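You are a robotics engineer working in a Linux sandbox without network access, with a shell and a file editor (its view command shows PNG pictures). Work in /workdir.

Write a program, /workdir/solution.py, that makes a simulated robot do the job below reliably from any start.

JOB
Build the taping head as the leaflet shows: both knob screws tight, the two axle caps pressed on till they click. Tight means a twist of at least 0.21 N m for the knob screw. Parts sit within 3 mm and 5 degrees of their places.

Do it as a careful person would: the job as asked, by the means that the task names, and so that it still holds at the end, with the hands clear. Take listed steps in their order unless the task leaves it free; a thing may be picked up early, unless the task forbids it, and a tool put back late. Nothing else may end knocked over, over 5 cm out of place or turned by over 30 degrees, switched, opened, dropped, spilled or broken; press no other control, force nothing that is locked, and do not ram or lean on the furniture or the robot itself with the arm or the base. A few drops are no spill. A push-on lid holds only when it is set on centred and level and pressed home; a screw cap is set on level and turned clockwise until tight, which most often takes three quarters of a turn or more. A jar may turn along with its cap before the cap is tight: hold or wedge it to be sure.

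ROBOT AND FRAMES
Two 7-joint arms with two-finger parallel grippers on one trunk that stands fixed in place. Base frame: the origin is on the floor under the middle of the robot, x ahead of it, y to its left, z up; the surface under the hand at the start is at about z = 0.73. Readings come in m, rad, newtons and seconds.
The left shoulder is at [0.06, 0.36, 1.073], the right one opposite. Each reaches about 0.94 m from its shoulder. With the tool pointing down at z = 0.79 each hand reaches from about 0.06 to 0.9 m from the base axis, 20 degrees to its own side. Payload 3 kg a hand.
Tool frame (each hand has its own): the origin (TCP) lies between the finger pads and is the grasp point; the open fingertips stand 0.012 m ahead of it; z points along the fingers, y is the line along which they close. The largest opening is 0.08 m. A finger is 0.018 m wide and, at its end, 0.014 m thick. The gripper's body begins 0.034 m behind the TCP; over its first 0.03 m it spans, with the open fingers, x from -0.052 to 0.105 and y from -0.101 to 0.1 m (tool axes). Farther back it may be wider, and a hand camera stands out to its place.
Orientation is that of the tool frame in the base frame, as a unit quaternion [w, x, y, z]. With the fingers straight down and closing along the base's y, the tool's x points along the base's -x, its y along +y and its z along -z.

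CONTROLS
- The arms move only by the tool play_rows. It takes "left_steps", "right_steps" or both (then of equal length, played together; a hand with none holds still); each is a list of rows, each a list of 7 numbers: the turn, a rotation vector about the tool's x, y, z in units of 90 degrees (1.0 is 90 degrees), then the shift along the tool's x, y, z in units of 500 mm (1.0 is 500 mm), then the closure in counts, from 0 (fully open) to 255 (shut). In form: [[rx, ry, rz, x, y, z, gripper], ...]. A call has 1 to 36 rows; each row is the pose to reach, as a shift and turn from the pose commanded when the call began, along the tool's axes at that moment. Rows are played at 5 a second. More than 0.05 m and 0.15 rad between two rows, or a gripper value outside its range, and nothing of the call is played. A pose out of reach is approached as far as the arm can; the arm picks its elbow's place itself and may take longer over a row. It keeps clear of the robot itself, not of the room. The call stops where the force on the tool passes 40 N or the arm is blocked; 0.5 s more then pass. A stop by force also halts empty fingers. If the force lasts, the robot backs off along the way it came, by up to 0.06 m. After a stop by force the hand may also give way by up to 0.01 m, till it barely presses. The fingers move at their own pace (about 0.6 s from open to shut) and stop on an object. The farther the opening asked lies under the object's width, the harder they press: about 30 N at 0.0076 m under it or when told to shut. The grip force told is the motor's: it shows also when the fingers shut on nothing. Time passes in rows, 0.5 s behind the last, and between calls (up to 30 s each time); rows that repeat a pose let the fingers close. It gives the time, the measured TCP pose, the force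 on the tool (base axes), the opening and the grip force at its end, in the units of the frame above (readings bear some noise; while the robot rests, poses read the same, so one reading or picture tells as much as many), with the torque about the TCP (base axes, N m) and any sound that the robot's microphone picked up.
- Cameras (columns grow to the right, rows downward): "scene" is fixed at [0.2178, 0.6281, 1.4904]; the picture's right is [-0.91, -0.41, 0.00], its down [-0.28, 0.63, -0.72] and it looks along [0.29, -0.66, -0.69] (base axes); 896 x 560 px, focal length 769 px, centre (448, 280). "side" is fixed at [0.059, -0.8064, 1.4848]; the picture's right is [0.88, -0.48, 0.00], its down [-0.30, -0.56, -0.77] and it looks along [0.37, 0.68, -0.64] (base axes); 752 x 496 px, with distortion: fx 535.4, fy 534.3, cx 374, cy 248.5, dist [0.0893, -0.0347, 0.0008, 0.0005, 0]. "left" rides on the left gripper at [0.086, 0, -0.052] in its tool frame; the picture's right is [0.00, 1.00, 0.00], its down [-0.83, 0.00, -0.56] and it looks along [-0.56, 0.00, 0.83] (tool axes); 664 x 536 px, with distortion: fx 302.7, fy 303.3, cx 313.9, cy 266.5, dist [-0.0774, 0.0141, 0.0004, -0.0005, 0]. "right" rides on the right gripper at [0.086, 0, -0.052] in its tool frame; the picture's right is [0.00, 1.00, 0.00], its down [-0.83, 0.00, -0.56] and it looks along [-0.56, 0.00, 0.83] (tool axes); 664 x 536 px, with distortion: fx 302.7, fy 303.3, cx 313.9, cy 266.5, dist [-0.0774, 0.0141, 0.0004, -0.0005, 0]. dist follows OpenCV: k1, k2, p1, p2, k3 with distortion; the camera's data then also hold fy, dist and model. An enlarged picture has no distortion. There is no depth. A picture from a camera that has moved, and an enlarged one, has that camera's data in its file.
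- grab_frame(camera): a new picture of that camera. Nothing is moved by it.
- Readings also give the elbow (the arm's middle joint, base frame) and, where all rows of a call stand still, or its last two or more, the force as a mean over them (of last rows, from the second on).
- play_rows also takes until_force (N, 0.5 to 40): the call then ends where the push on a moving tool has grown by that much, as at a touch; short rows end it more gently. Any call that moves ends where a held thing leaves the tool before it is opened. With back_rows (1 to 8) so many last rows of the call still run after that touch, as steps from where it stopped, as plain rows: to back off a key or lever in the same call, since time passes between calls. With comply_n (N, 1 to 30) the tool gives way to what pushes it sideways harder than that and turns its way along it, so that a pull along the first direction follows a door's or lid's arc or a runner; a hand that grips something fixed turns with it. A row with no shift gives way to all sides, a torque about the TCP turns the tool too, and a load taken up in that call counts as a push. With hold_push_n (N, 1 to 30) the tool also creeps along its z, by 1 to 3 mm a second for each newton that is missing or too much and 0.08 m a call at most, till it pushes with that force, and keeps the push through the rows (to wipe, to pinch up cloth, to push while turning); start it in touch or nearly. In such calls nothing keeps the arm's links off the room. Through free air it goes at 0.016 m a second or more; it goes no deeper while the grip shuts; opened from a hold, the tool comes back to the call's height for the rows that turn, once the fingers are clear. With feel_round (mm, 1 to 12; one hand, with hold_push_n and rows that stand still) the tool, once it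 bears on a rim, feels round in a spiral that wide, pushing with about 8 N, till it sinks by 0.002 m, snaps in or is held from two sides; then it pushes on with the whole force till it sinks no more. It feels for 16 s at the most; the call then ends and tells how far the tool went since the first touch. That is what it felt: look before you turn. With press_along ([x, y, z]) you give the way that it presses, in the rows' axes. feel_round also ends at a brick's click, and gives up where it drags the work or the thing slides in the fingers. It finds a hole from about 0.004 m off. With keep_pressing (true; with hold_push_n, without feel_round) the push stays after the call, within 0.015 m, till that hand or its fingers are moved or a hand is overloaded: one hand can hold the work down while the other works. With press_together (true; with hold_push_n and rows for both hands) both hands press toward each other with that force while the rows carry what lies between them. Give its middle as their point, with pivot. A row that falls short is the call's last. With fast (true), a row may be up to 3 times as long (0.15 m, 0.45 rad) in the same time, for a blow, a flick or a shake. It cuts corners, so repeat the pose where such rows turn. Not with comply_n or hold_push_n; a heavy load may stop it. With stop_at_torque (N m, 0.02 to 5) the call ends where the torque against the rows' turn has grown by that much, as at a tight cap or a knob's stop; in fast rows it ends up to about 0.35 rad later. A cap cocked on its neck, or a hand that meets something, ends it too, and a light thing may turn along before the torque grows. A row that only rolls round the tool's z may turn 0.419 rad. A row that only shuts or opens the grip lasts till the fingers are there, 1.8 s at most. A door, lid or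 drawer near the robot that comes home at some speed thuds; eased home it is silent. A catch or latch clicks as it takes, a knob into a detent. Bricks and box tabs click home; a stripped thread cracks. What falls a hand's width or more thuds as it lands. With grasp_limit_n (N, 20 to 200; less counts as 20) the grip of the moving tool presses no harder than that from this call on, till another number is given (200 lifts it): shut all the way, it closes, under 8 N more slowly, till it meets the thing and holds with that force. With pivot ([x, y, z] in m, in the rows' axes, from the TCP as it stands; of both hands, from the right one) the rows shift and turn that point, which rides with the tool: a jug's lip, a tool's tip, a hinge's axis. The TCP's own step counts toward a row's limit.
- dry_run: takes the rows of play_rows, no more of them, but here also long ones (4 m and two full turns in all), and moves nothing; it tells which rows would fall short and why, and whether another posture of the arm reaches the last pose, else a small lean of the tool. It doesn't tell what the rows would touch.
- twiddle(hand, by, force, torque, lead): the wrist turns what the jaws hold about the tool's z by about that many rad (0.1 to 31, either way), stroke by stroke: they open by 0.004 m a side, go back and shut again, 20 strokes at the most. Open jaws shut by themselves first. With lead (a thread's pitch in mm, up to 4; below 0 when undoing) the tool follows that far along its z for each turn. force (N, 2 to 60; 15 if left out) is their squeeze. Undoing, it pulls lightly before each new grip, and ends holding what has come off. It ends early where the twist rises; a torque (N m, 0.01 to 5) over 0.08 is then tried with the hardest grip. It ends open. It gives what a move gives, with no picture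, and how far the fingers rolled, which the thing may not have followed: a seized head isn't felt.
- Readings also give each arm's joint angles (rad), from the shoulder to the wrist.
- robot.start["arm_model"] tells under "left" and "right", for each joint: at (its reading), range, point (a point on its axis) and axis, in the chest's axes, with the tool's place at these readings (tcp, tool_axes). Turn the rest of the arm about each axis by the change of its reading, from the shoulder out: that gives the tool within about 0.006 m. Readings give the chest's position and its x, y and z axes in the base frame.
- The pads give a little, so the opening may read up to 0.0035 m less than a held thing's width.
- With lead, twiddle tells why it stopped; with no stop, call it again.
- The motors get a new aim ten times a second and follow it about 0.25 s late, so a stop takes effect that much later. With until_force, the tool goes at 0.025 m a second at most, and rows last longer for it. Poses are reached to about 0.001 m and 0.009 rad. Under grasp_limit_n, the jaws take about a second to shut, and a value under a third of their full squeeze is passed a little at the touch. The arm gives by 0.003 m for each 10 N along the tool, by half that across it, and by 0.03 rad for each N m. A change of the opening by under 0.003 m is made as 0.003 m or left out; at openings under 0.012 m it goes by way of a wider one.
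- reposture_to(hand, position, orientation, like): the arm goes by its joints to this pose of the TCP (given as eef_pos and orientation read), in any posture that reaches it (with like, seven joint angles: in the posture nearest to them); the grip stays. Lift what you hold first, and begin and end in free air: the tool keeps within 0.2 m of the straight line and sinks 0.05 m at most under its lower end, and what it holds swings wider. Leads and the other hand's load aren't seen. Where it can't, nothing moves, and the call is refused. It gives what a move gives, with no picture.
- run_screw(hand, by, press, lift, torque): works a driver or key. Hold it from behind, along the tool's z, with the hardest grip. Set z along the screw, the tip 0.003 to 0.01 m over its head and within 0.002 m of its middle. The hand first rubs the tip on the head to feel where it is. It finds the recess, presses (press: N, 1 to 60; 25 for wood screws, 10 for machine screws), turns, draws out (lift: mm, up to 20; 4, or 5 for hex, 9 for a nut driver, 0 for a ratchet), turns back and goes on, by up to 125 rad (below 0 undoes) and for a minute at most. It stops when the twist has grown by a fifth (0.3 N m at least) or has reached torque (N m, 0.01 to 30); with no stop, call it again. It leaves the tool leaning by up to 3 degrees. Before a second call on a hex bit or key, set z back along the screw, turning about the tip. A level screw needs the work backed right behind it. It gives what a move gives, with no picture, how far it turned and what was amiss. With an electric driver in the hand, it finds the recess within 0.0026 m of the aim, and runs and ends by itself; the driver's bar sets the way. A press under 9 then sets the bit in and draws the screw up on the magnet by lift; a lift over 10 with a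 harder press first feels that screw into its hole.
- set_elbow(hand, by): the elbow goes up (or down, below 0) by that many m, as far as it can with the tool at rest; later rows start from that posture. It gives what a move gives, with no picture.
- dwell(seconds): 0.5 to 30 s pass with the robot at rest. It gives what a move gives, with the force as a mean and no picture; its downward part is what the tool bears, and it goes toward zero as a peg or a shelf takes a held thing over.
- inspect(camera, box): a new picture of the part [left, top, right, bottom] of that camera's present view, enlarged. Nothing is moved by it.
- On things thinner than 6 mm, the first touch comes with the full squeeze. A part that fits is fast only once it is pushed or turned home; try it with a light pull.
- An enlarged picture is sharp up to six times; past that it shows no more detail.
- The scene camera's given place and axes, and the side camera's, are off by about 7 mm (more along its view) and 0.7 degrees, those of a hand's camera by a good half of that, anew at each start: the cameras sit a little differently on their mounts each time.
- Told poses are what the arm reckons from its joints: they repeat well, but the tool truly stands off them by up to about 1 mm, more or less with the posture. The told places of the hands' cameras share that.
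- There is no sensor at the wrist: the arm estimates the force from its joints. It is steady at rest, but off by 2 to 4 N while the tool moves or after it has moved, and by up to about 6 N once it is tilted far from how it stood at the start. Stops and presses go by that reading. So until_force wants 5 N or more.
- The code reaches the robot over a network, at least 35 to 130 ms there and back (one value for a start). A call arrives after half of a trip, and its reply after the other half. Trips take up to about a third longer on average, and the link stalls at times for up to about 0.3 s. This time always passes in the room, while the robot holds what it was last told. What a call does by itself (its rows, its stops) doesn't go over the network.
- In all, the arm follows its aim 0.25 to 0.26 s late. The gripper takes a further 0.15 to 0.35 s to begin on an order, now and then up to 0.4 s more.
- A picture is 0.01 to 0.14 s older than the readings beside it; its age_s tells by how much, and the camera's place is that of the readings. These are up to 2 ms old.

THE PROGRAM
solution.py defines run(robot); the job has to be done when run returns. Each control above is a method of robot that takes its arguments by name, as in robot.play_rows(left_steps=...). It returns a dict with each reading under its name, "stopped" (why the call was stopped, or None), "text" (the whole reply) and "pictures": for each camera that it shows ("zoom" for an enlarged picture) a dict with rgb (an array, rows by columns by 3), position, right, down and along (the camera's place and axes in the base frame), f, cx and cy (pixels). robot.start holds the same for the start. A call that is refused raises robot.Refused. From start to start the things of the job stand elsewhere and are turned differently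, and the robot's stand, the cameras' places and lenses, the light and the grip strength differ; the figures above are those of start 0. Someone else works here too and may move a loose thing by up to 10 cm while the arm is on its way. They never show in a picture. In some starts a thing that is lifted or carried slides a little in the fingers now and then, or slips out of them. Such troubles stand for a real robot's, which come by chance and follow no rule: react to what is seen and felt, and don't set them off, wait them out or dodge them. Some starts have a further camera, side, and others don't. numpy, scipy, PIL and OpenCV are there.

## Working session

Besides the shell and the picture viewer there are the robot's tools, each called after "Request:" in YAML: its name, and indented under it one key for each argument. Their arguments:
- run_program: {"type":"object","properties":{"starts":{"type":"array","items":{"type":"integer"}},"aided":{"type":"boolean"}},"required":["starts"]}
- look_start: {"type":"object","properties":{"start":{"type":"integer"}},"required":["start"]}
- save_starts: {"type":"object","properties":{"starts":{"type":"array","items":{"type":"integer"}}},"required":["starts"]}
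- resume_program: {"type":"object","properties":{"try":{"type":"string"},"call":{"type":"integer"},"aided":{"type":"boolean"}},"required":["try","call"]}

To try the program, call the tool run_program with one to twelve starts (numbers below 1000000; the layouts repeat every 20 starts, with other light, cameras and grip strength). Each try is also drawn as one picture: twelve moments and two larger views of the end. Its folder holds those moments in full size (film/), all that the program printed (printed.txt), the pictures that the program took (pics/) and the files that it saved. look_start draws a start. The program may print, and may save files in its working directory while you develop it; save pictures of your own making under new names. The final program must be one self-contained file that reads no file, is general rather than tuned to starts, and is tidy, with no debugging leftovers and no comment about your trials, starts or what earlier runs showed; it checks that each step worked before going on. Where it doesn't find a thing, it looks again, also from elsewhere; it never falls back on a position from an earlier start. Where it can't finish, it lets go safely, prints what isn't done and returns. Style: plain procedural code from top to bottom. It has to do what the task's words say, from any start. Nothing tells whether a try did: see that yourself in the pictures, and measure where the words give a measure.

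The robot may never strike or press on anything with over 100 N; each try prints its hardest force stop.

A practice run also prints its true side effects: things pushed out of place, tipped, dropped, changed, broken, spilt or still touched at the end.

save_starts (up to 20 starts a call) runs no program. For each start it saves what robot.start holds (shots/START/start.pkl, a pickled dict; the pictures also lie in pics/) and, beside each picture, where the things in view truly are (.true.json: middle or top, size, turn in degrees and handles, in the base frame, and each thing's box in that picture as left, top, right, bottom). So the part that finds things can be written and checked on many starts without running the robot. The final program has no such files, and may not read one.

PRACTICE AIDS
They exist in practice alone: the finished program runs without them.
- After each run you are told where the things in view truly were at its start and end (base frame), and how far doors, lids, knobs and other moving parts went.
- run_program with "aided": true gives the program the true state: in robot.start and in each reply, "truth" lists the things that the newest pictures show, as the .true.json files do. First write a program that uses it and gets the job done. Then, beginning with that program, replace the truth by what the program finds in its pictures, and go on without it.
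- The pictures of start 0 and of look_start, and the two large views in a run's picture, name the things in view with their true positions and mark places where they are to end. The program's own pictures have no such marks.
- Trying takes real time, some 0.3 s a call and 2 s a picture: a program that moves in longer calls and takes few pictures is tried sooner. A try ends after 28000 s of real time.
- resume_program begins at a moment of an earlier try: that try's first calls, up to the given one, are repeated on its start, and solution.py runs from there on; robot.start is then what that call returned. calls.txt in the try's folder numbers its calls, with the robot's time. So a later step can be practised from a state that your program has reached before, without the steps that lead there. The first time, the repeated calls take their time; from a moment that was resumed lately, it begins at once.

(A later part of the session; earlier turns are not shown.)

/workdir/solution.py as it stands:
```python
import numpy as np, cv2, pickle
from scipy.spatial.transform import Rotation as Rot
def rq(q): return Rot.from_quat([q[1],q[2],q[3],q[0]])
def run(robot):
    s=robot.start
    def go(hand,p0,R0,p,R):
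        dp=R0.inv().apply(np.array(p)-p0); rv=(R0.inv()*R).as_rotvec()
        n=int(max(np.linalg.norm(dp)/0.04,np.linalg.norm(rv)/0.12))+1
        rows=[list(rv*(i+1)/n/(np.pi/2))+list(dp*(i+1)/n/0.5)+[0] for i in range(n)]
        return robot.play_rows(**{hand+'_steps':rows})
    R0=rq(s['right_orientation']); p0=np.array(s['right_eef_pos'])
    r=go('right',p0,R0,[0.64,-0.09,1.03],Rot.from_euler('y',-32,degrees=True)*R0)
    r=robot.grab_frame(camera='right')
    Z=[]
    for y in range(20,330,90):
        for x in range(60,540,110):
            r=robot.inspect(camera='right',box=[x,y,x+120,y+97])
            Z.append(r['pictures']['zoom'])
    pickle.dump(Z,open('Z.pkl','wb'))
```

View /workdir/dev/m0.png

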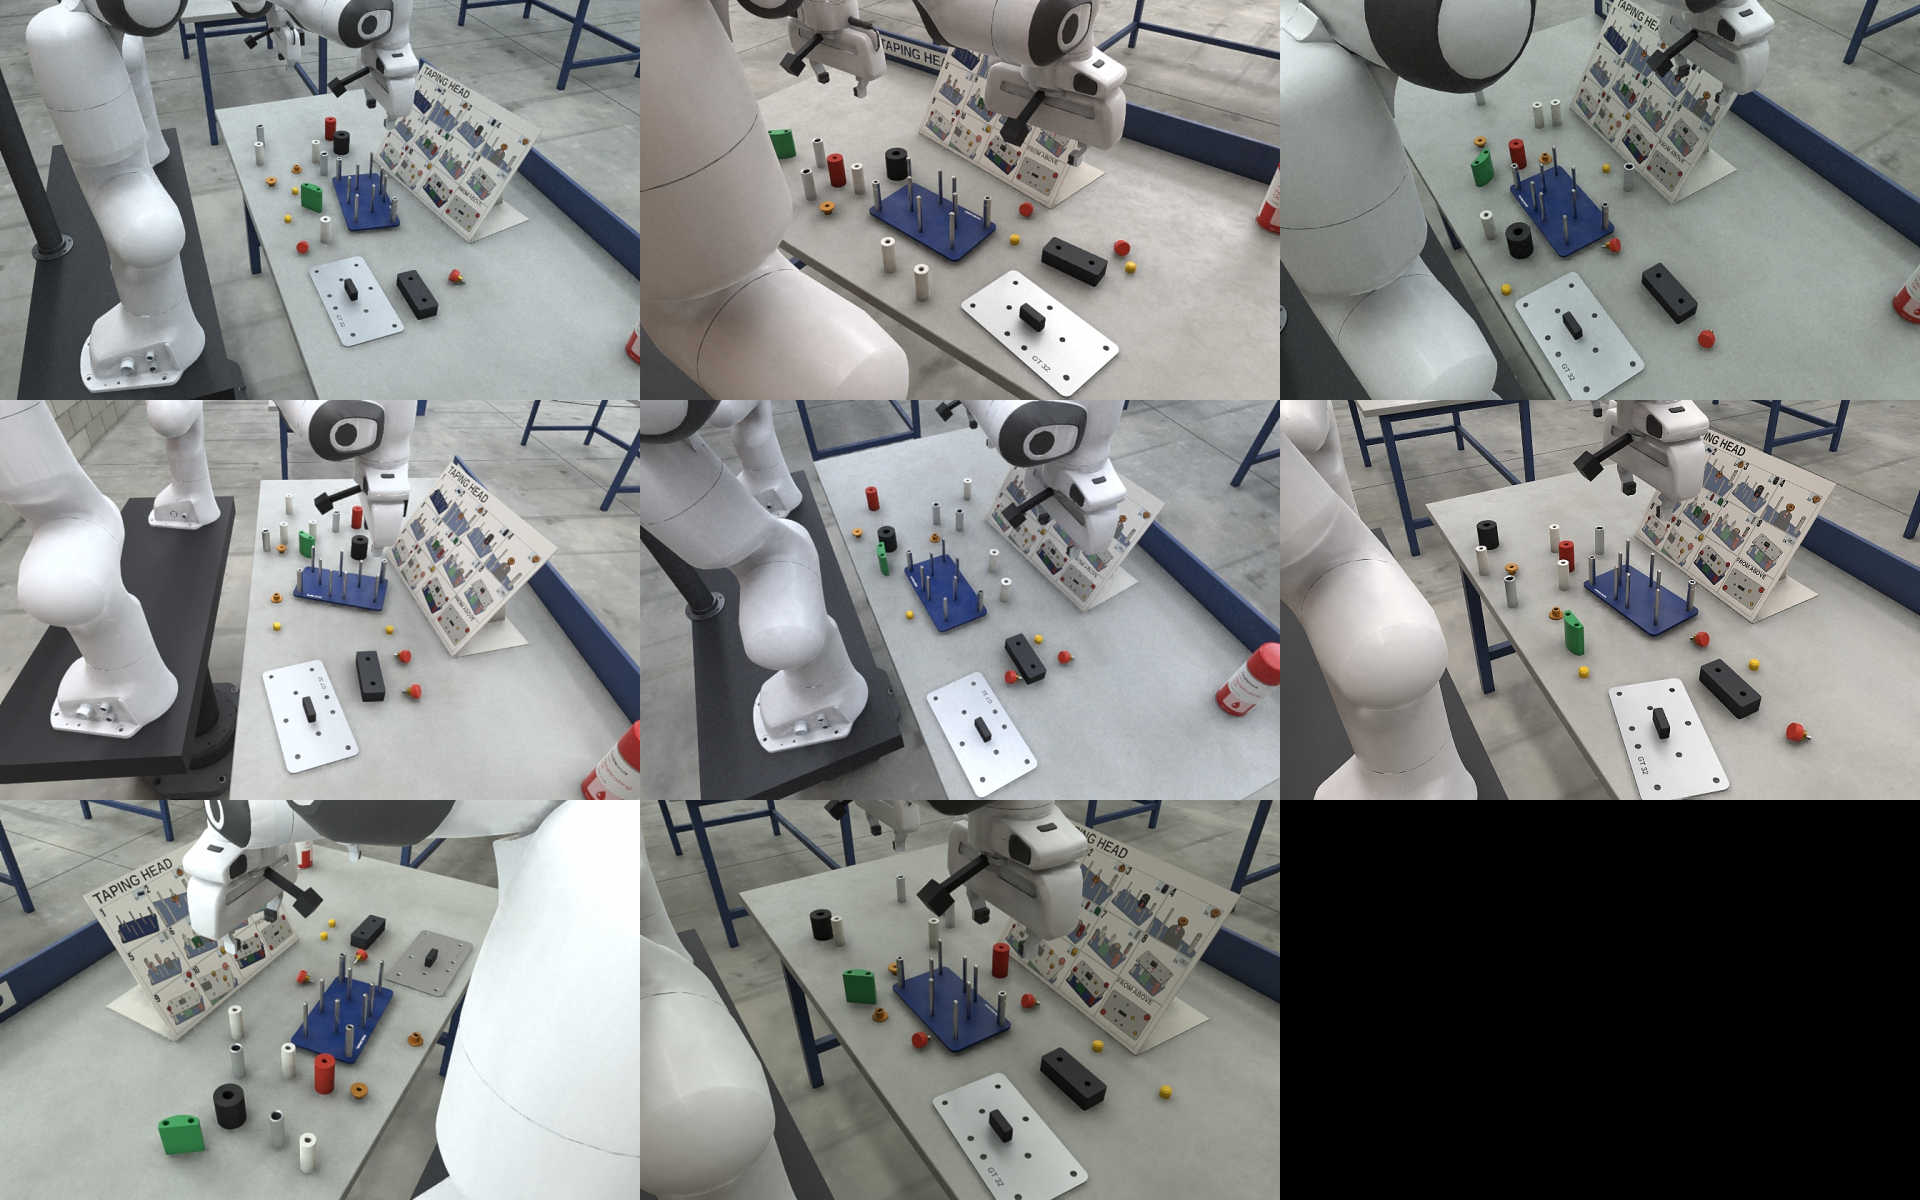

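View /workdir/dev/m1.png

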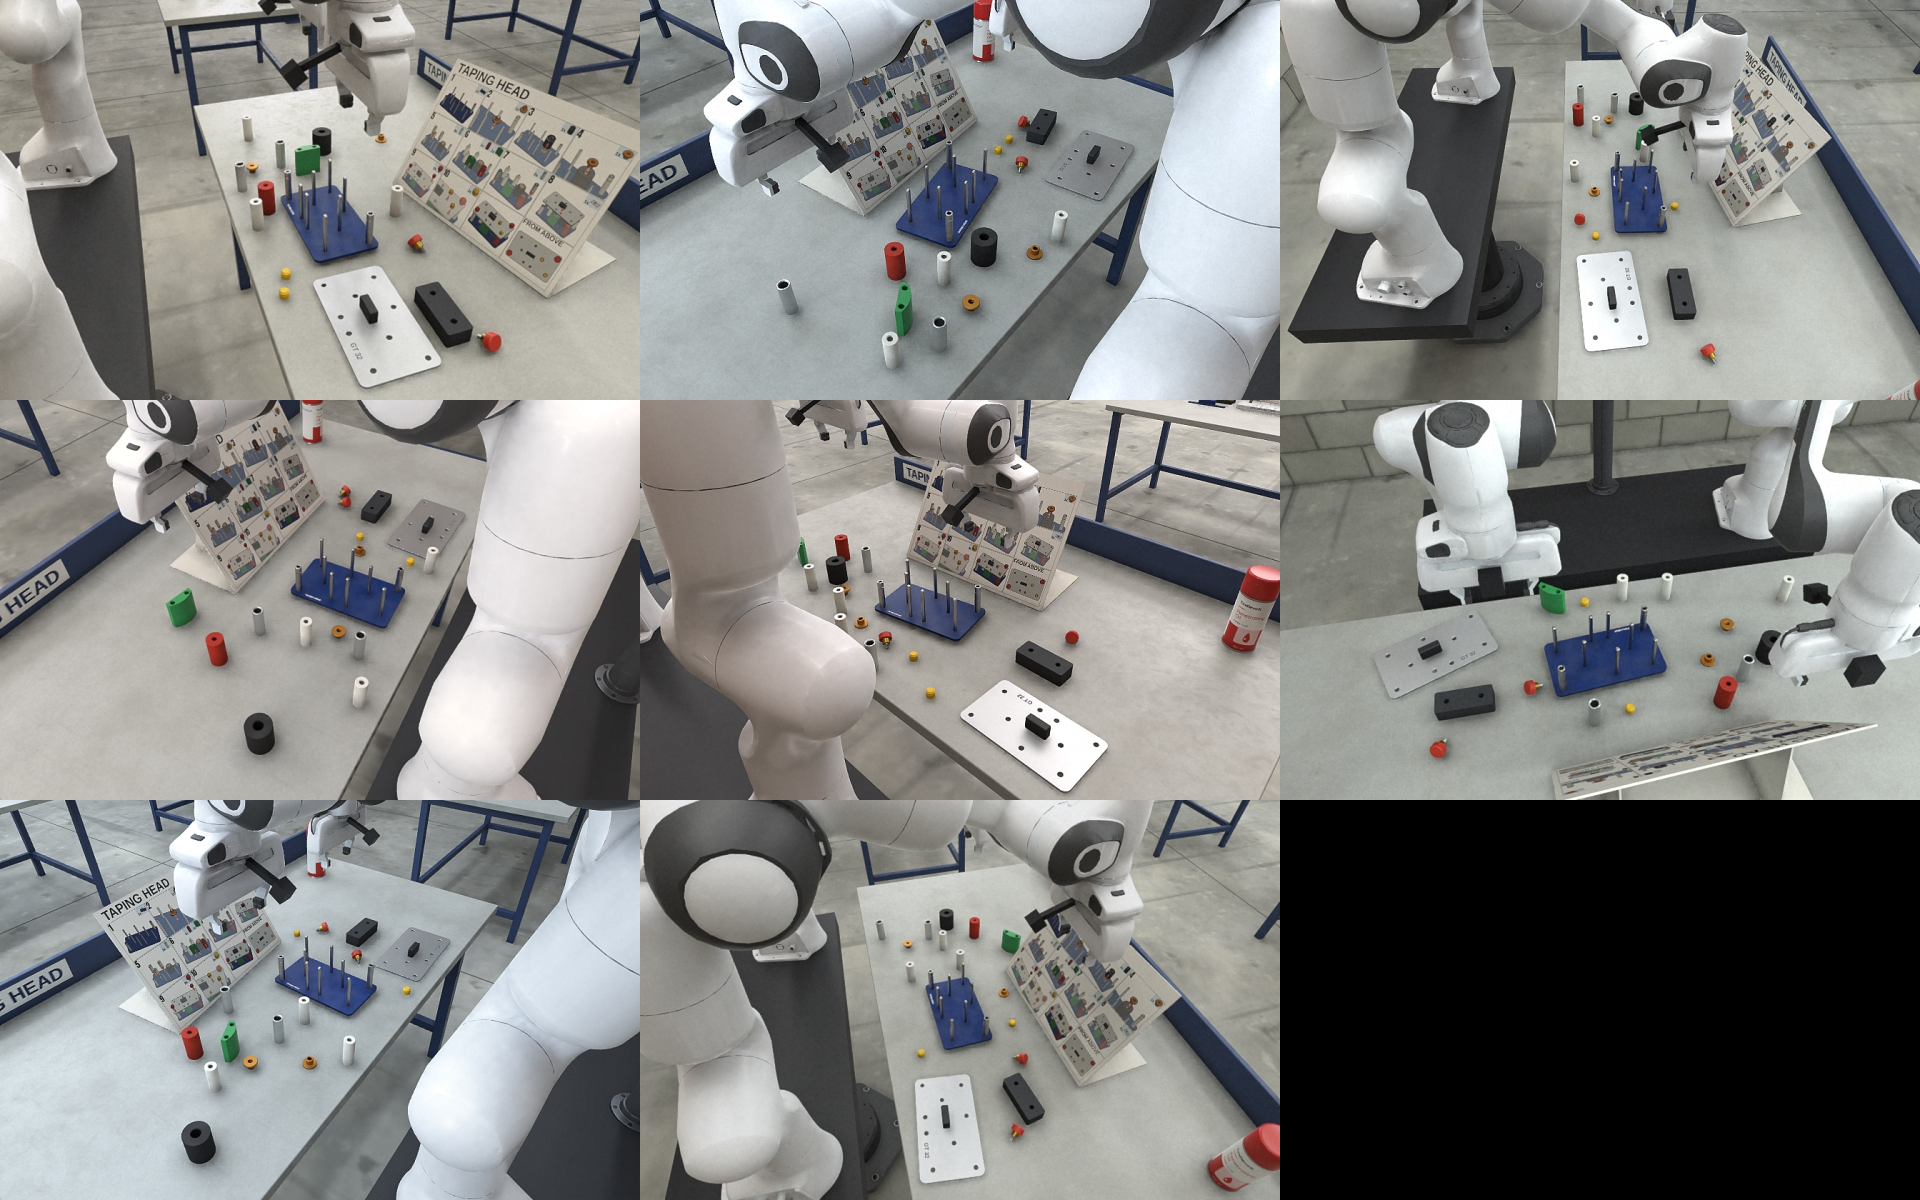

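```bash
cd /workdir; cat > dev/camchk.py <<'E'
import pickle,numpy as np
from scipy.spatial.transform import Rotation as Rot
np.set_printoptions(precision=4,suppress=True,linewidth=200)
def rq(q): return Rot.from_quat([q[1],q[2],q[3],q[0]]).as_matrix()
for s in range(20):
    d=pickle.load(open(f'shots/{s}/start.pkl','rb'))
    for h in ('left','right'):
        p=d['pictures'][h]; R=rq(d[h+'_orientation']); t=np.array(d[h+'_eef_pos'])
        if h=='left' or s<3: print(s,h,R.T@(p['position']-t),R.T@p['along'],R.T@p['right'],p['f'],p.get('fy'),p['cx'],p['cy'],p.get('dist'),p.get('model'),p['rgb'].shape)
    print('     ',[(c,d['pictures'][c]['rgb'].shape[:2],d['pictures'][c].get('model')) for c in ('scene','side') if c in d['pictures']]) if s<4 else 0
E
python3 dev/camchk.py
```

```text
0 left [ 0.0865  0.0006 -0.0528] [-0.5622 -0.0007  0.8271] [0.0026 1.     0.0027] 302.7 303.3 313.9 266.5 [-0.0774  0.0141  0.0004 -0.0005  0.    ] radial (536, 664, 3)
0 right [ 0.086   0.0001 -0.0522] [-0.5627 -0.0009  0.8266] [0.0012 1.     0.0018] 302.7 303.3 313.9 266.5 [-0.0774  0.0141  0.0004 -0.0005  0.    ] radial (536, 664, 3)
      [('scene', (560, 896), None), ('side', (496, 752), 'radial')]
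1 left [ 0.0861 -0.0002 -0.053 ] [-0.5626 -0.002   0.8267] [-0.0016  1.      0.0012] 302.7 303.3 313.9 266.5 [-0.0774  0.0141  0.0004 -0.0005  0.    ] radial (536, 664, 3)
1 right [ 0.0864 -0.0006 -0.0525] [-0.5619 -0.002   0.8271] [-0.0016  1.      0.0014] 302.7 303.3 313.9 266.5 [-0.0774  0.0141  0.0004 -0.0005  0.    ] radial (536, 664, 3)
      [('scene', (560, 896), None), ('side', (496, 752), 'radial')]
2 left [ 0.0871  0.0002 -0.053 ] [-0.5636  0.      0.8261] [-0.0004  1.     -0.0004] 302.7 303.3 313.9 266.5 [-0.0774  0.0141  0.0004 -0.0005  0.    ] radial (536, 664, 3)
2 right [ 0.0863  0.0005 -0.0522] [-0.5628  0.0014  0.8265] [ 0.0012  1.     -0.001 ] 302.7 303.3 313.9 266.5 [-0.0774  0.0141  0.0004 -0.0005  0.    ] radial (536, 664, 3)
      [('scene', (560, 896), None), ('side', (496, 752), 'radial')]
3 left [ 0.0865  0.0007 -0.0533] [-0.5627  0.0004  0.8268] [-0.0002  1.     -0.0005] 302.7 303.3 313.9 266.5 [-0.0774  0.0141  0.0004 -0.0005  0.    ] radial (536, 664, 3)
      [('scene', (560, 896), None), ('side', (496, 752), 'radial')]
4 left [ 0.0867 -0.0003 -0.0531] [-0.5641  0.0007  0.8258] [ 0.0006  1.     -0.0005] 302.7 303.3 313.9 266.5 [-0.0774  0.0141  0.0004 -0.0005  0.    ] radial (536, 664, 3)
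5 left [ 0.0866 -0.0003 -0.0528] [-0.5631  0.0005  0.8264] [-0.001   1.     -0.0012] 302.7 303.3 313.9 266.5 [-0.0774  0.0141  0.0004 -0.0005  0.    ] radial (536, 664, 3)
6 left [ 0.0861 -0.0002 -0.0529] [-0.5625 -0.0013  0.8268] [-0.0011  1.      0.0009] 302.7 303.3 313.9 266.5 [-0.0774  0.0141  0.0004 -0.0005  0.    ] radial (536, 664, 3)
7 left [ 0.0864 -0.0006 -0.053 ] [-0.5627 -0.0015  0.8266] [-0.0013  1.      0.0009] 302.7 303.3 313.9 266.5 [-0.0774  0.0141  0.0004 -0.0005  0.    ] radial (536, 664, 3)
8 left [ 0.087   0.0002 -0.0532] [-0.5622 -0.0007  0.827 ] [-0.0007  1.      0.0004] 302.7 303.3 313.9 266.5 [-0.0774  0.0141  0.0004 -0.0005  0.    ] radial (536, 664, 3)
9 left [ 0.0857  0.0002 -0.0528] [-0.5629 -0.0006  0.8265] [0.     1.     0.0006] 302.7 303.3 313.9 266.5 [-0.0774  0.0141  0.0004 -0.0005  0.    ] radial (536, 664, 3)
10 left [ 0.0864  0.0005 -0.0528] [-0.5626 -0.0001  0.8268] [0.002  1.     0.0014] 302.7 303.3 313.9 266.5 [-0.0774  0.0141  0.0004 -0.0005  0.    ] radial (536, 664, 3)
11 left [ 0.0871 -0.0005 -0.0532] [-0.5619 -0.0017  0.8272] [-0.0021  1.      0.0007] 302.7 303.3 313.9 266.5 [-0.0774  0.0141  0.0004 -0.0005  0.    ] radial (536, 664, 3)
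12 left [ 0.0863 -0.0006 -0.053 ] [-0.5615 -0.0011  0.8275] [-0.0005  1.      0.0011] 302.7 303.3 313.9 266.5 [-0.0774  0.0141  0.0004 -0.0005  0.    ] radial (536, 664, 3)
13 left [ 0.0863 -0.0004 -0.0525] [-0.5622 -0.0003  0.827 ] [-0.0016  1.     -0.0008] 302.7 303.3 313.9 266.5 [-0.0774  0.0141  0.0004 -0.0005  0.    ] radial (536, 664, 3)
14 left [ 0.0865  0.0008 -0.0532] [-0.5616  0.0001  0.8275] [-0.0003  1.     -0.0003] 302.7 303.3 313.9 266.5 [-0.0774  0.0141  0.0004 -0.0005  0.    ] radial (536, 664, 3)
15 left [ 0.0861 -0.0002 -0.053 ] [-0.5626  0.0003  0.8267] [0.002  1.     0.0009] 302.7 303.3 313.9 266.5 [-0.0774  0.0141  0.0004 -0.0005  0.    ] radial (536, 664, 3)
16 left [ 0.0861  0.0005 -0.0529] [-0.5612 -0.0013  0.8276] [-0.0007  1.      0.0011] 302.7 303.3 313.9 266.5 [-0.0774  0.0141  0.0004 -0.0005  0.    ] radial (536, 664, 3)
17 left [ 0.0864 -0.0005 -0.053 ] [-0.5616 -0.0011  0.8274] [-0.002   1.      0.0001] 302.7 303.3 313.9 266.5 [-0.0774  0.0141  0.0004 -0.0005  0.    ] radial (536, 664, 3)
18 left [ 0.0866  0.0006 -0.0535] [-0.5615 -0.0017  0.8275] [-0.0007  1.      0.0015] 302.7 303.3 313.9 266.5 [-0.0774  0.0141  0.0004 -0.0005  0.    ] radial (536, 664, 3)
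19 left [ 0.0865 -0.0007 -0.0531] [-0.5614  0.001   0.8275] [0.0022 1.     0.0002] 302.7 303.3 313.9 266.5 [-0.0774  0.0141  0.0004 -0.0005  0.    ] radial (536, 664, 3)
```

```bash
cd /workdir; cat > dev/lib0.py <<'E'
import numpy as np, cv2, pickle, time
from scipy.spatial.transform import Rotation as Rot
np.set_printoptions(precision=4,suppress=True,linewidth=200)
CMD={};GRIP={'left':0,'right':0};LOG=[]
def pose(p,R):
    T=np.eye(4);T[:3,:3]=R;T[:3,3]=p;return T
def meas(r,h):
    q=r[h+'_orientation'];return pose(r[h+'_eef_pos'],Rot.from_quat([q[1],q[2],q[3],q[0]]).as_matrix())
def down(yaw=0,tilt=0):
    return (Rot.from_euler('z',yaw,degrees=True)*Rot.from_euler('y',180+tilt,degrees=True)).as_matrix()
def go(robot,h,T,grip=None,hold=2,step=0.04,**kw):
    D=np.linalg.inv(CMD[h])@T; dp=D[:3,3]; rv=Rot.from_matrix(D[:3,:3]).as_rotvec()
    if grip is not None: GRIP[h]=grip
    n=int(max(np.linalg.norm(dp)/step,np.linalg.norm(rv)/0.13))+1
    rows=[list(rv*(i+1)/n/(np.pi/2))+list(dp*(i+1)/n/0.5)+[GRIP[h]] for i in range(n)]
    rows+=[rows[-1]]*hold
    r=robot.play_rows(**{h+'_steps':rows},**kw)
    CMD[h]=T.copy()
    if r['stopped']: print('STOP',r['stopped']); CMD[h]=meas(r,h)
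    return r
def err(T,M):
    return (M[:3,3]-T[:3,3])*1000, Rot.from_matrix(M[:3,:3]@T[:3,:3].T).as_rotvec()*1000
MOUNT=pose([0.0864,0,-0.0528],np.array([[0,1,0],[-0.8269,0,-0.5623],[-0.5623,0,0.8269]]).T)
def campose(p): return pose(p['position'],np.array([p['right'],p['down'],p['along']]).T)
def init(robot):
    for h in GRIP: CMD[h]=meas(robot.start,h)
def shot(robot,h,tag,box=None):
    r=robot.grab_frame(camera=h) if box is None else robot.inspect(camera=h,box=[int(b) for b in box])
    p=r['pictures'][h if box is None else 'zoom']; p['tag']=tag;p['hand']=h;p['cmd']=CMD.get(h);p['truth']=r.get('truth')
    LOG.append(p); return p
def zoomat(robot,h,tag,X,half):
    C=CMD[h]@MOUNT; x=C[:3,:3].T@(np.array(X)-C[:3,3]); 
    uv=cv2.projectPoints(x[None],np.zeros(3),np.zeros(3),np.array([[302.7,0,313.9],[0,303.3,266.5],[0,0,1]]),np.array([-0.0774,0.0141,0.0004,-0.0005,0]))[0].ravel()
    w=max(55,half*303/x[2]); hh=w*536/664
    return shot(robot,h,tag,[max(0,uv[0]-w),max(0,uv[1]-hh),min(664,uv[0]+w),min(536,uv[1]+hh)])
def aim(X,dist,yaw,tilt=0,off=12):
    R=down(yaw,tilt); a=np.radians(34.2-off); d=np.array([-np.sin(a),0,np.cos(a)])
    return pose(np.array(X)-R@(MOUNT[:3,3]+dist*d),R)
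def save(): pickle.dump(LOG,open('log.pkl','wb'))
E
cat > dev/e1.py <<'E'
def run(robot):
    init(robot); t0=time.time()
    print(robot.start.get('truth'))
    go(robot,'right',pose([0.40,-0.55,1.05],down()))
    h='left'
    F=[0.445,-0.008,0.77]
    for yaw,tilt,d in [(0,0,.3),(-60,0,.28),(-110,0,.28),(40,0,.28),(0,20,.28),(-60,-20,.28)]:
        T=aim(F,d,yaw,tilt)
        r=go(robot,h,T); print(r['time'],'err',*err(T,meas(r,h)),r['left_joint angles'],r['left_wrist_force'])
        p=shot(robot,h,'frame'); print('  cam',*err(T@MOUNT,campose(p)))
        r=robot.dwell(seconds=1.0);print('  dw',*err(T,meas(r,h)))
        p=zoomat(robot,h,'framez',F,0.15); print('  cam',*err(T@MOUNT,campose(p)))
        r=robot.dwell(seconds=1.0)
        p=zoomat(robot,h,'framez',F,0.08); print('  cam',*err(T@MOUNT,campose(p)))
    print('real',time.time()-t0)
    save()
E
cat dev/lib0.py dev/e1.py > solution.py
```

```text
(no output)
```

Request:
run_program:
  starts: [0]
  aided: true

```text
start 0: the program ran to its end; ended at 40 s after 37 calls; force stops 0; side effects: none; picture: runs/005_start0/film.png
truly, at the start (base frame, m): head frame middle [0.445, -0.008, 0.778], turned -85.0 degrees; spacer sleeve middle [0.491, 0.192, 0.764], turned -99.0 degrees; spacer sleeve middle [0.689, 0.316, 0.764], turned 137.0 degrees; guide roller middle [0.421, 0.236, 0.763], turned 148.0 degrees; guide roller middle [0.336, -0.032, 0.763], turned -83.0 degrees; guide roller middle [0.335, 0.174, 0.763], turned 112.0 degrees; wiper roller middle [0.649, 0.198, 0.763], turned -75.0 degrees; press roller middle [0.58, 0.057, 0.758], turned -97.0 degrees; flanged bush middle [0.321, -0.161, 0.739], turned 178.0 degrees; flanged bush middle [0.415, 0.152, 0.739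], turned -76.0 degrees; tape chute middle [0.466, 0.263, 0.763], turned -85.0 degrees; cover plate middle [0.455, -0.454, 0.746], turned -92.0 degrees; knob screw middle [0.648, -0.326, 0.74], turned -102.0 degrees; knob screw middle [0.575, -0.257, 0.74], turned 71.0 degrees; axle cap middle [0.512, -0.185, 0.738], turned 26.0 degrees; axle cap middle [0.583, -0.485, 0.738], turned -34.0 degrees
truly, at the end (base frame, m): head frame middle [0.445, -0.008, 0.778], turned -85.0 degrees; spacer sleeve middle [0.491, 0.192, 0.764], turned -99.0 degrees; spacer sleeve middle [0.689, 0.316, 0.764], turned 137.0 degrees; guide roller middle [0.421, 0.236, 0.763], turned 148.0 degrees; guide roller middle [0.336, -0.032, 0.763], turned -83.0 degrees; guide roller middle [0.335, 0.174, 0.763], turned 112.0 degrees; wiper roller middle [0.649, 0.198, 0.763], turned -75.0 degrees; press roller middle [0.58, 0.057, 0.758], turned -97.0 degrees; flanged bush middle [0.321, -0.161, 0.739], turned 178.0 degrees; flanged bush middle [0.415, 0.152, 0.739], turned -76.0 degrees; tape chute middle [0.466, 0.263, 0.763], turned -85.0 degrees; cover plate middle [0.455, -0.454, 0.746], turned -92.0 degrees; knob screw middle [0.648, -0.326, 0.74], turned -102.0 degrees; knob screw middle [0.575, -0.257, 0.74], turned 71.0 degrees; axle cap middle [0.512, -0.185, 0.738], turned 26.0 degrees; axle cap middle [0.583, -0.485, 0.738], turned -34.0 degrees
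ze': [0.028, 0.028, 0.035], 'yaw': 71.0, 'tilt': 65, 'foot_top_z': [0.718, 0.762]}, {'name': 'axle cap', 'centre': [0.512, -0.185, 0.738], 'size': [0.018, 0.018, 0.016], 'yaw': 26.0, 'tilt': 0, 'foot_top_z': [0.73, 0.746]}, {'name': 'axle cap', 'centre': [0.583, -0.485, 0.738], 'size': [0.018, 0.018, 0.016], 'yaw': -34.0, 'tilt': 0, 'foot_top_z': [0.73, 0.746]}]
5.0 err [-0.0478 -0.1     0.1388] [ 2.  2. -2.] [0.415, -0.007, 0.382, 2.285, 0.003, 0.864, 0.796] [1.0, -0.6, 0.2]
  cam [0.0522 0.6    0.3388] [-0.1579  1.6372  0.5129]
  dw [0.1522 0.     0.2388] [ 2.  2. -2.]
  cam [0.1522 0.7    0.4388] [-0.3687  1.72    0.448 ]
  cam [0.1522 0.7    0.4388] [-0.3687  1.72    0.448 ]
11.0 err [ 0.1977 -0.2969 -0.1438] [-2.7307 -0.7317 -1.7566] [0.387, 0.024, 0.367, 2.306, -0.01, 0.81, -0.29] [0.4, -0.3, 2.3]
  cam [-0.2023  0.5785 -0.3438] [-4.4512 -0.6368  0.3565]
  dw [ 0.0977 -0.3969 -0.1438] [-2.7307 -0.7317 -1.7566]
  cam [-0.2023  0.5785 -0.3438] [-4.3609 -0.6145  0.7846]
  cam [-0.2023  0.5785 -0.3438] [-4.3609 -0.6145  0.7846]
16.8 err [ 0.3664 -0.0257  0.1562] [ 1.147  -1.6381  0.8682] [0.356, 0.059, 0.374, 2.264, -0.031, 0.824, -1.168] [-0.1, 0.7, 0.3]
  cam [-0.0842  0.5848  0.4562] [-0.9934 -0.7797  3.4308]
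  dw [ 0.3664 -0.0257  0.1562] [ 1.147  -1.6381  0.8682]
  cam [-0.0842  0.5848  0.4562] [-1.0067 -0.7912  4.0054]
  cam [-0.0842  0.5848  0.4562] [-1.0067 -0.7912  4.0054]
25.2 err [ 0.3578 -0.3329  0.6562] [-2.5627  1.195  -0.248 ] [0.478, 0.073, 0.321, 2.244, -0.03, 0.827, 1.518] [0.0, -0.3, 0.2]
  cam [0.144  0.404  0.9562] [-4.0346  0.1541  2.3315]
  dw [ 0.3578 -0.3329  0.6562] [-2.5627  1.195  -0.248 ]
  cam [0.144  0.504  0.9562] [-4.0462  0.1692  1.7873]
  cam [0.144  0.504  0.9562] [-4.0048  0.1691  1.8088]
30.6 err [ 0.5178  0.     -0.2273] [ 0.     -1.3433  0.    ] [0.337, 0.353, 0.33, 1.852, 0.106, 1.234, 0.614] [0.7, -0.8, 1.0]
  cam [-0.0514  0.7    -0.0936] [-2.2412 -0.9356  0.8829]
  dw [ 0.4178  0.     -0.1273] [ 0.     -1.3433  0.    ]
  cam [-0.1514  0.6     0.0064] [-2.1934 -1.251   1.3514]
  cam [-0.1514  0.6    -0.0936] [-2.1934 -1.251   1.3014]
36.9 err [ 0.3168 -0.1322 -0.0601] [-1.9901 -2.4736  1.046 ] [0.457, -0.204, 0.297, 2.731, 0.545, 0.305, -0.787] [-0.8, 1.3, 1.5]
  cam [ 0.5409  0.2164 -0.4253] [-4.2727 -2.5627  2.3877]
  dw [ 0.3168 -0.2322 -0.0601] [-1.9901 -2.4736  1.046 ]
  cam [ 0.5409  0.1164 -0.3253] [-4.0927 -2.1221  2.5131]
  cam [ 0.5409  0.1164 -0.4253] [-4.0927 -2.1221  2.5131]
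real 30.218750953674316
```

```bash
cd /workdir; cat > dev/show.py <<'E'
import pickle,cv2,numpy as np,sys
run=sys.argv[1]; idx=[int(i) for i in sys.argv[2].split(',')]; cols=int(sys.argv[3]) if len(sys.argv)>3 else 3
sc=float(sys.argv[4]) if len(sys.argv)>4 else 1
L=pickle.load(open(f'runs/{run}/log.pkl','rb'))
ims=[]
for i in idx:
    im=cv2.resize(L[i]['rgb'][:,:,::-1],(664,536)).copy(); cv2.putText(im,f"{i} {L[i].get('tag','')}",(5,20),0,0.6,(255,0,255),2); ims.append(im)
while len(ims)%cols: ims.append(np.zeros_like(ims[0]))
o=np.vstack([np.hstack(ims[i:i+cols]) for i in range(0,len(ims),cols)])
cv2.imwrite('dev/v.png',cv2.resize(o,None,fx=sc,fy=sc,interpolation=cv2.INTER_AREA))
E
python3 dev/show.py 005_start0 0,1,2,6,7,8
```

```text
(no output)
```

View /workdir/dev/v.png

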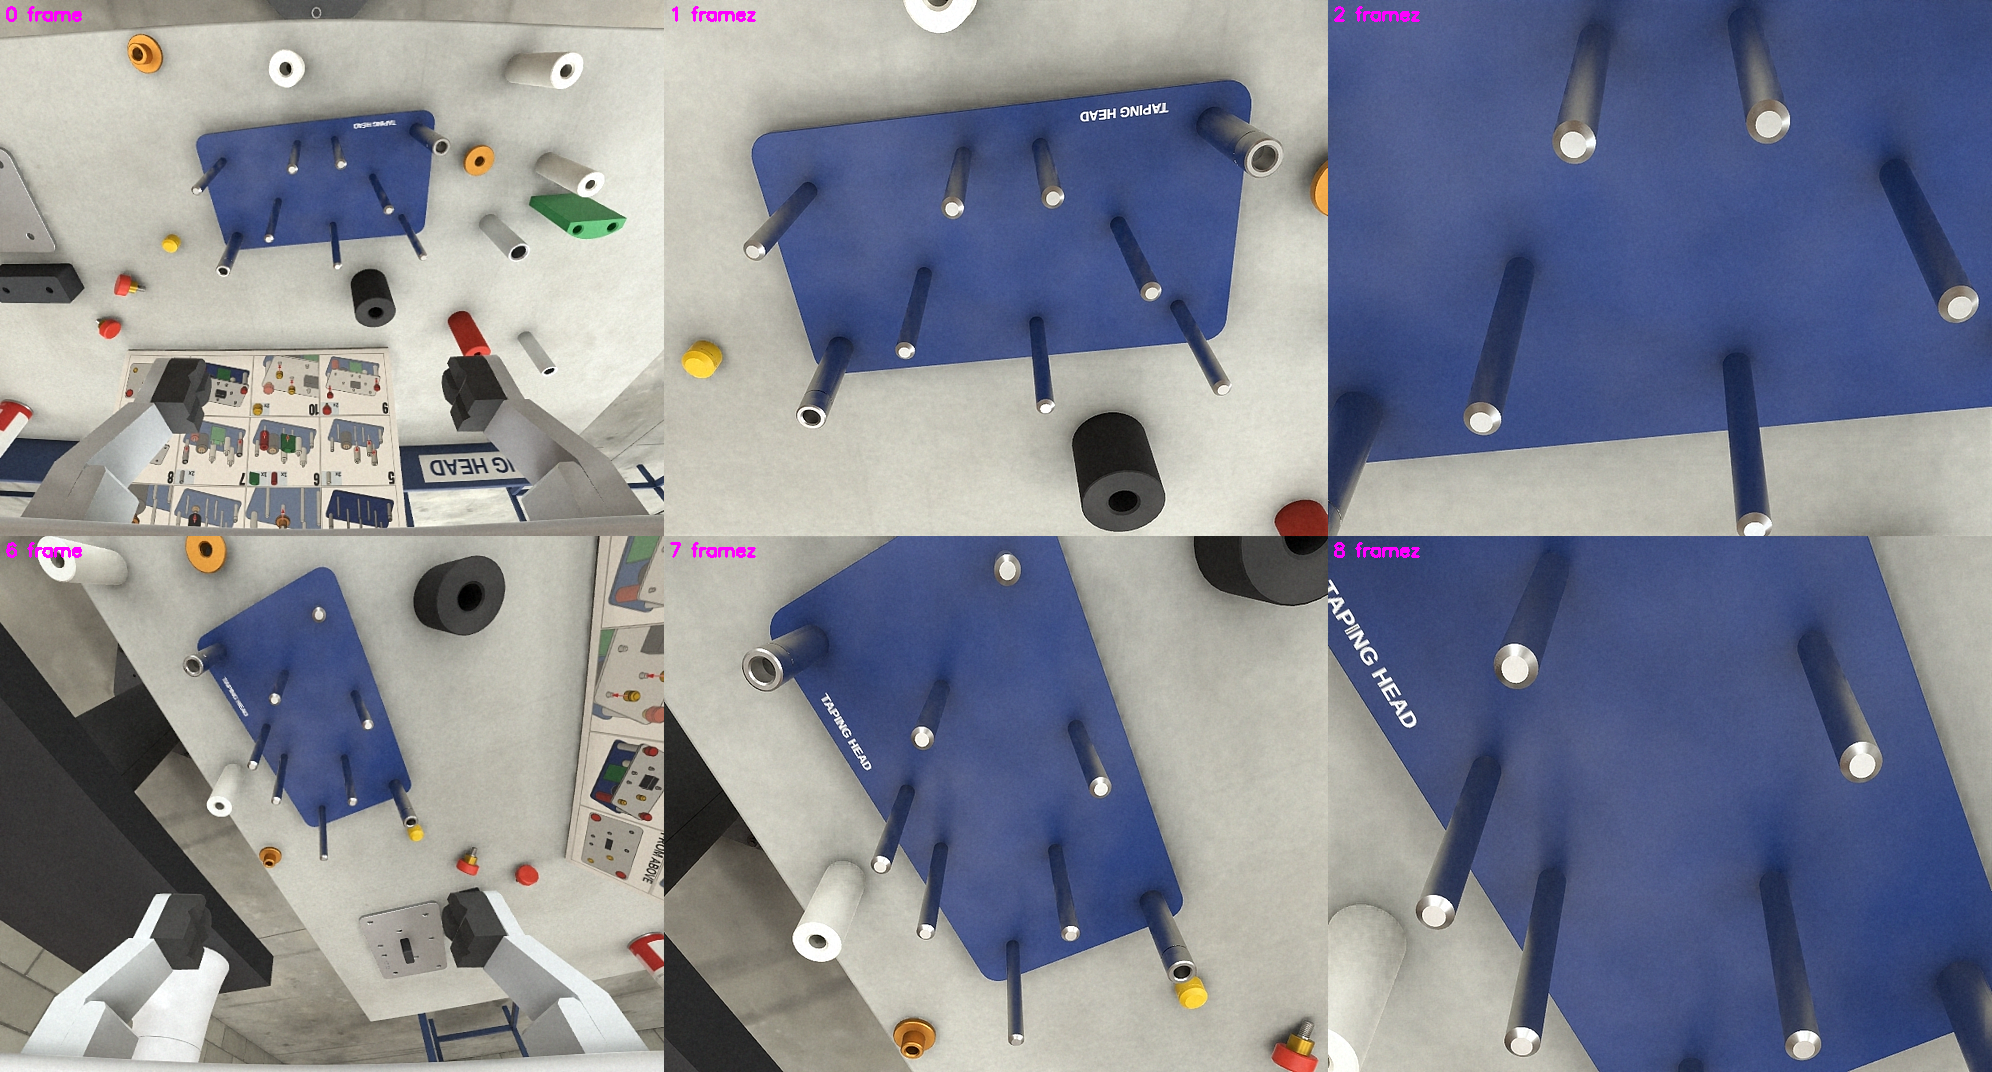

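```bash
cd /workdir; cat > dev/e2.py <<'E'
def run(robot):
    init(robot); t0=time.time()
    def view(h,tag,X,d,yaw,tilt,off,half):
        T=aim(X,d,yaw,tilt,off); assert T[2,3]>0.85,(tag,T[2,3])
        go(robot,h,T,hold=4); zoomat(robot,h,tag,X,half)
    go(robot,'right',pose([0.40,-0.55,1.05],down()))
    F=[0.445,-0.008,0.77]
    for h in ('left','right'):
        s=1 if h=='left' else -1
        for yaw,tilt,d in [(0,0,.27),(-60,0,.28),(-120,0,.28),(50,0,.28),(0,25,.28),(-60,-20,.3),(-100,25,.25)]:
            view(h,'frame',F,d,yaw*s,tilt,12,0.15)
        if h=='left':
            for tag,X,half in [('sleeve',[0.491,0.192,0.77],.05),('guide',[0.335,0.174,0.77],.05),('wiper',[0.649,0.198,0.77],.05),('press',[0.58,0.057,0.77],.05),('bushup',[0.415,0.152,0.74],.03),('chute',[0.466,0.263,0.77],.06),('bush',[0.321,-0.161,0.74],.03)]:
                yaw=-60 if tag in('bush','bushup') else 0
                view(h,tag,X,.24,yaw,22,12,half)
                view(h,tag,X,.3,yaw+(-40 if tag!='bush' else 0),-20,3,half)
            go(robot,h,pose([0.40,0.5,1.05],down()))
        else:
            for tag,X,half in [('screw',[0.575,-0.257,0.74],.03),('cap',[0.512,-0.185,0.74],.02),('plate',[0.455,-0.454,0.735],.14),('block',[0.56,-0.39,0.745],.07)]:
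                view(h,tag,X,.24,0,22,12,half)
                view(h,tag,X,.3,-20,-20,3,half)
                view(h,tag,X,.3,70,-20,3,half)
            for yaw,Y in((0,-0.1),(30,-0.1),(-25,-0.1)):
                go(robot,h,aim([0.7,Y,0.85],0.4,yaw,-20,15),hold=4); shot(robot,h,'easel')
    print('real',time.time()-t0)
    save()
E
cat dev/lib0.py dev/e2.py > solution.py
```

```text
(no output)
```

Request:
run_program:
  starts: [0]

```text
start 0: the program ran to its end; ended at 154 s after 88 calls; force stops 1, the hardest at 44 N; side effects: none; picture: runs/006_start0/film.png
truly, at the start (base frame, m): head frame middle [0.445, -0.008, 0.778], turned -85.0 degrees; spacer sleeve middle [0.491, 0.192, 0.764], turned -99.0 degrees; spacer sleeve middle [0.689, 0.316, 0.764], turned 137.0 degrees; guide roller middle [0.421, 0.236, 0.763], turned 148.0 degrees; guide roller middle [0.336, -0.032, 0.763], turned -83.0 degrees; guide roller middle [0.335, 0.174, 0.763], turned 112.0 degrees; wiper roller middle [0.649, 0.198, 0.763], turned -75.0 degrees; press roller middle [0.58, 0.057, 0.758], turned -97.0 degrees; flanged bush middle [0.321, -0.161, 0.739], turned 178.0 degrees; flanged bush middle [0.415, 0.152, 0.739], turned -76.0 degrees; tape chute middle [0.466, 0.263, 0.763], turned -85.0 degrees; cover plate middle [0.455, -0.454, 0.746], turned -92.0 degrees; knob screw middle [0.648, -0.326, 0.74], turned -102.0 degrees; knob screw middle [0.575, -0.257, 0.74], turned 71.0 degrees; axle cap middle [0.512, -0.185, 0.738], turned 26.0 degrees; axle cap middle [0.583, -0.485, 0.738], turned -34.0 degrees
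truly, at the end (base frame, m): head frame middle [0.42, -0.093, 0.778], turned -59.0 degrees; spacer sleeve middle [0.491, 0.192, 0.764], turned -99.0 degrees; spacer sleeve middle [0.689, 0.316, 0.764], turned 137.0 degrees; guide roller middle [0.421, 0.236, 0.763], turned 148.0 degrees; guide roller middle [0.309, -0.06, 0.763], turned -134.0 degrees; guide roller middle [0.335, 0.174, 0.763], turned 112.0 degrees; wiper roller middle [0.611, 0.211, 0.747], turned -110.0 degrees; press roller middle [0.58, 0.057, 0.758], turned -97.0 degrees; flanged bush middle [0.321, -0.161, 0.739], turned 178.0 degrees; flanged bush middle [0.415, 0.152, 0.739], turned -76.0 degrees; tape chute middle [0.466, 0.263, 0.763], turned -85.0 degrees; cover plate middle [0.455, -0.454, 0.746], turned -92.0 degrees; knob screw middle [0.648, -0.326, 0.74], turned -102.0 degrees; knob screw middle [0.575, -0.257, 0.74], turned 71.0 degrees; axle cap middle [0.512, -0.185, 0.738], turned 26.0 degrees; axle cap middle [0.583, -0.485, 0.738], turned -34.0 degrees
STOP stopped in row 15 (left hand): the force on the tool passed its limit at 44 N (the readings are from after the stop); the commanded pose is now the measured one
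real 86.00352954864502
```

```bash
cd /workdir; python3 dev/show.py 006_start0 7,8,9,10,11,12,13,14,15,16,17,18,19,20,28,29 4 0.7; python3 - <<'E'
import pickle,numpy as np
from scipy.spatial.transform import Rotation as Rot
np.set_printoptions(precision=3,suppress=True)
L=pickle.load(open('/workdir/runs/006_start0/log.pkl','rb'))
for i,p in enumerate(L[:22]): print(i,p['tag'],p['cmd'][:3,3],p['position'])
E
```

```text
0 frame [ 0.429 -0.008  0.967] [ 0.343 -0.008  1.02 ]
1 frame [0.435 0.009 0.976] [0.392 0.084 1.03 ]
2 frame [0.455 0.009 0.976] [0.498 0.084 1.029]
3 frame [ 0.433 -0.023  0.976] [ 0.377 -0.089  1.03 ]
4 frame [ 0.515 -0.008  0.965] [ 0.458 -0.007  1.05 ]
5 frame [0.394 0.081 0.972] [0.344 0.167 0.993]
6 frame [ 0.433 -0.075  0.935] [ 0.443 -0.019  1.02 ]
7 sleeve [0.55  0.192 0.929] [0.49  0.193 1.011]
8 sleeve [0.388 0.278 0.938] [0.312 0.342 0.958]
9 guide [0.394 0.174 0.929] [0.334 0.174 1.01 ]
10 guide [0.232 0.26  0.938] [0.217 0.264 0.982]
11 wiper [0.708 0.198 0.929] [0.685 0.275 0.892]
12 wiper [0.546 0.284 0.938] [0.473 0.382 0.899]
13 press [0.639 0.057 0.929] [0.65  0.122 0.892]
14 press [0.477 0.143 0.938] [0.438 0.229 0.9  ]
15 bushup [0.445 0.1   0.899] [0.467 0.178 0.911]
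16 bushup [0.438 0.285 0.908] [0.443 0.413 0.878]
17 chute [0.525 0.263 0.929] [0.498 0.295 0.941]
18 chute [0.363 0.349 0.938] [0.286 0.402 0.949]
19 bush [ 0.461 -0.145  0.826] [ 0.44  -0.101  0.915]
20 bush [ 0.254 -0.044  0.908] [0.203 0.04  0.927]
21 frame [ 0.429 -0.008  0.967] [ 0.344 -0.008  1.018]
```

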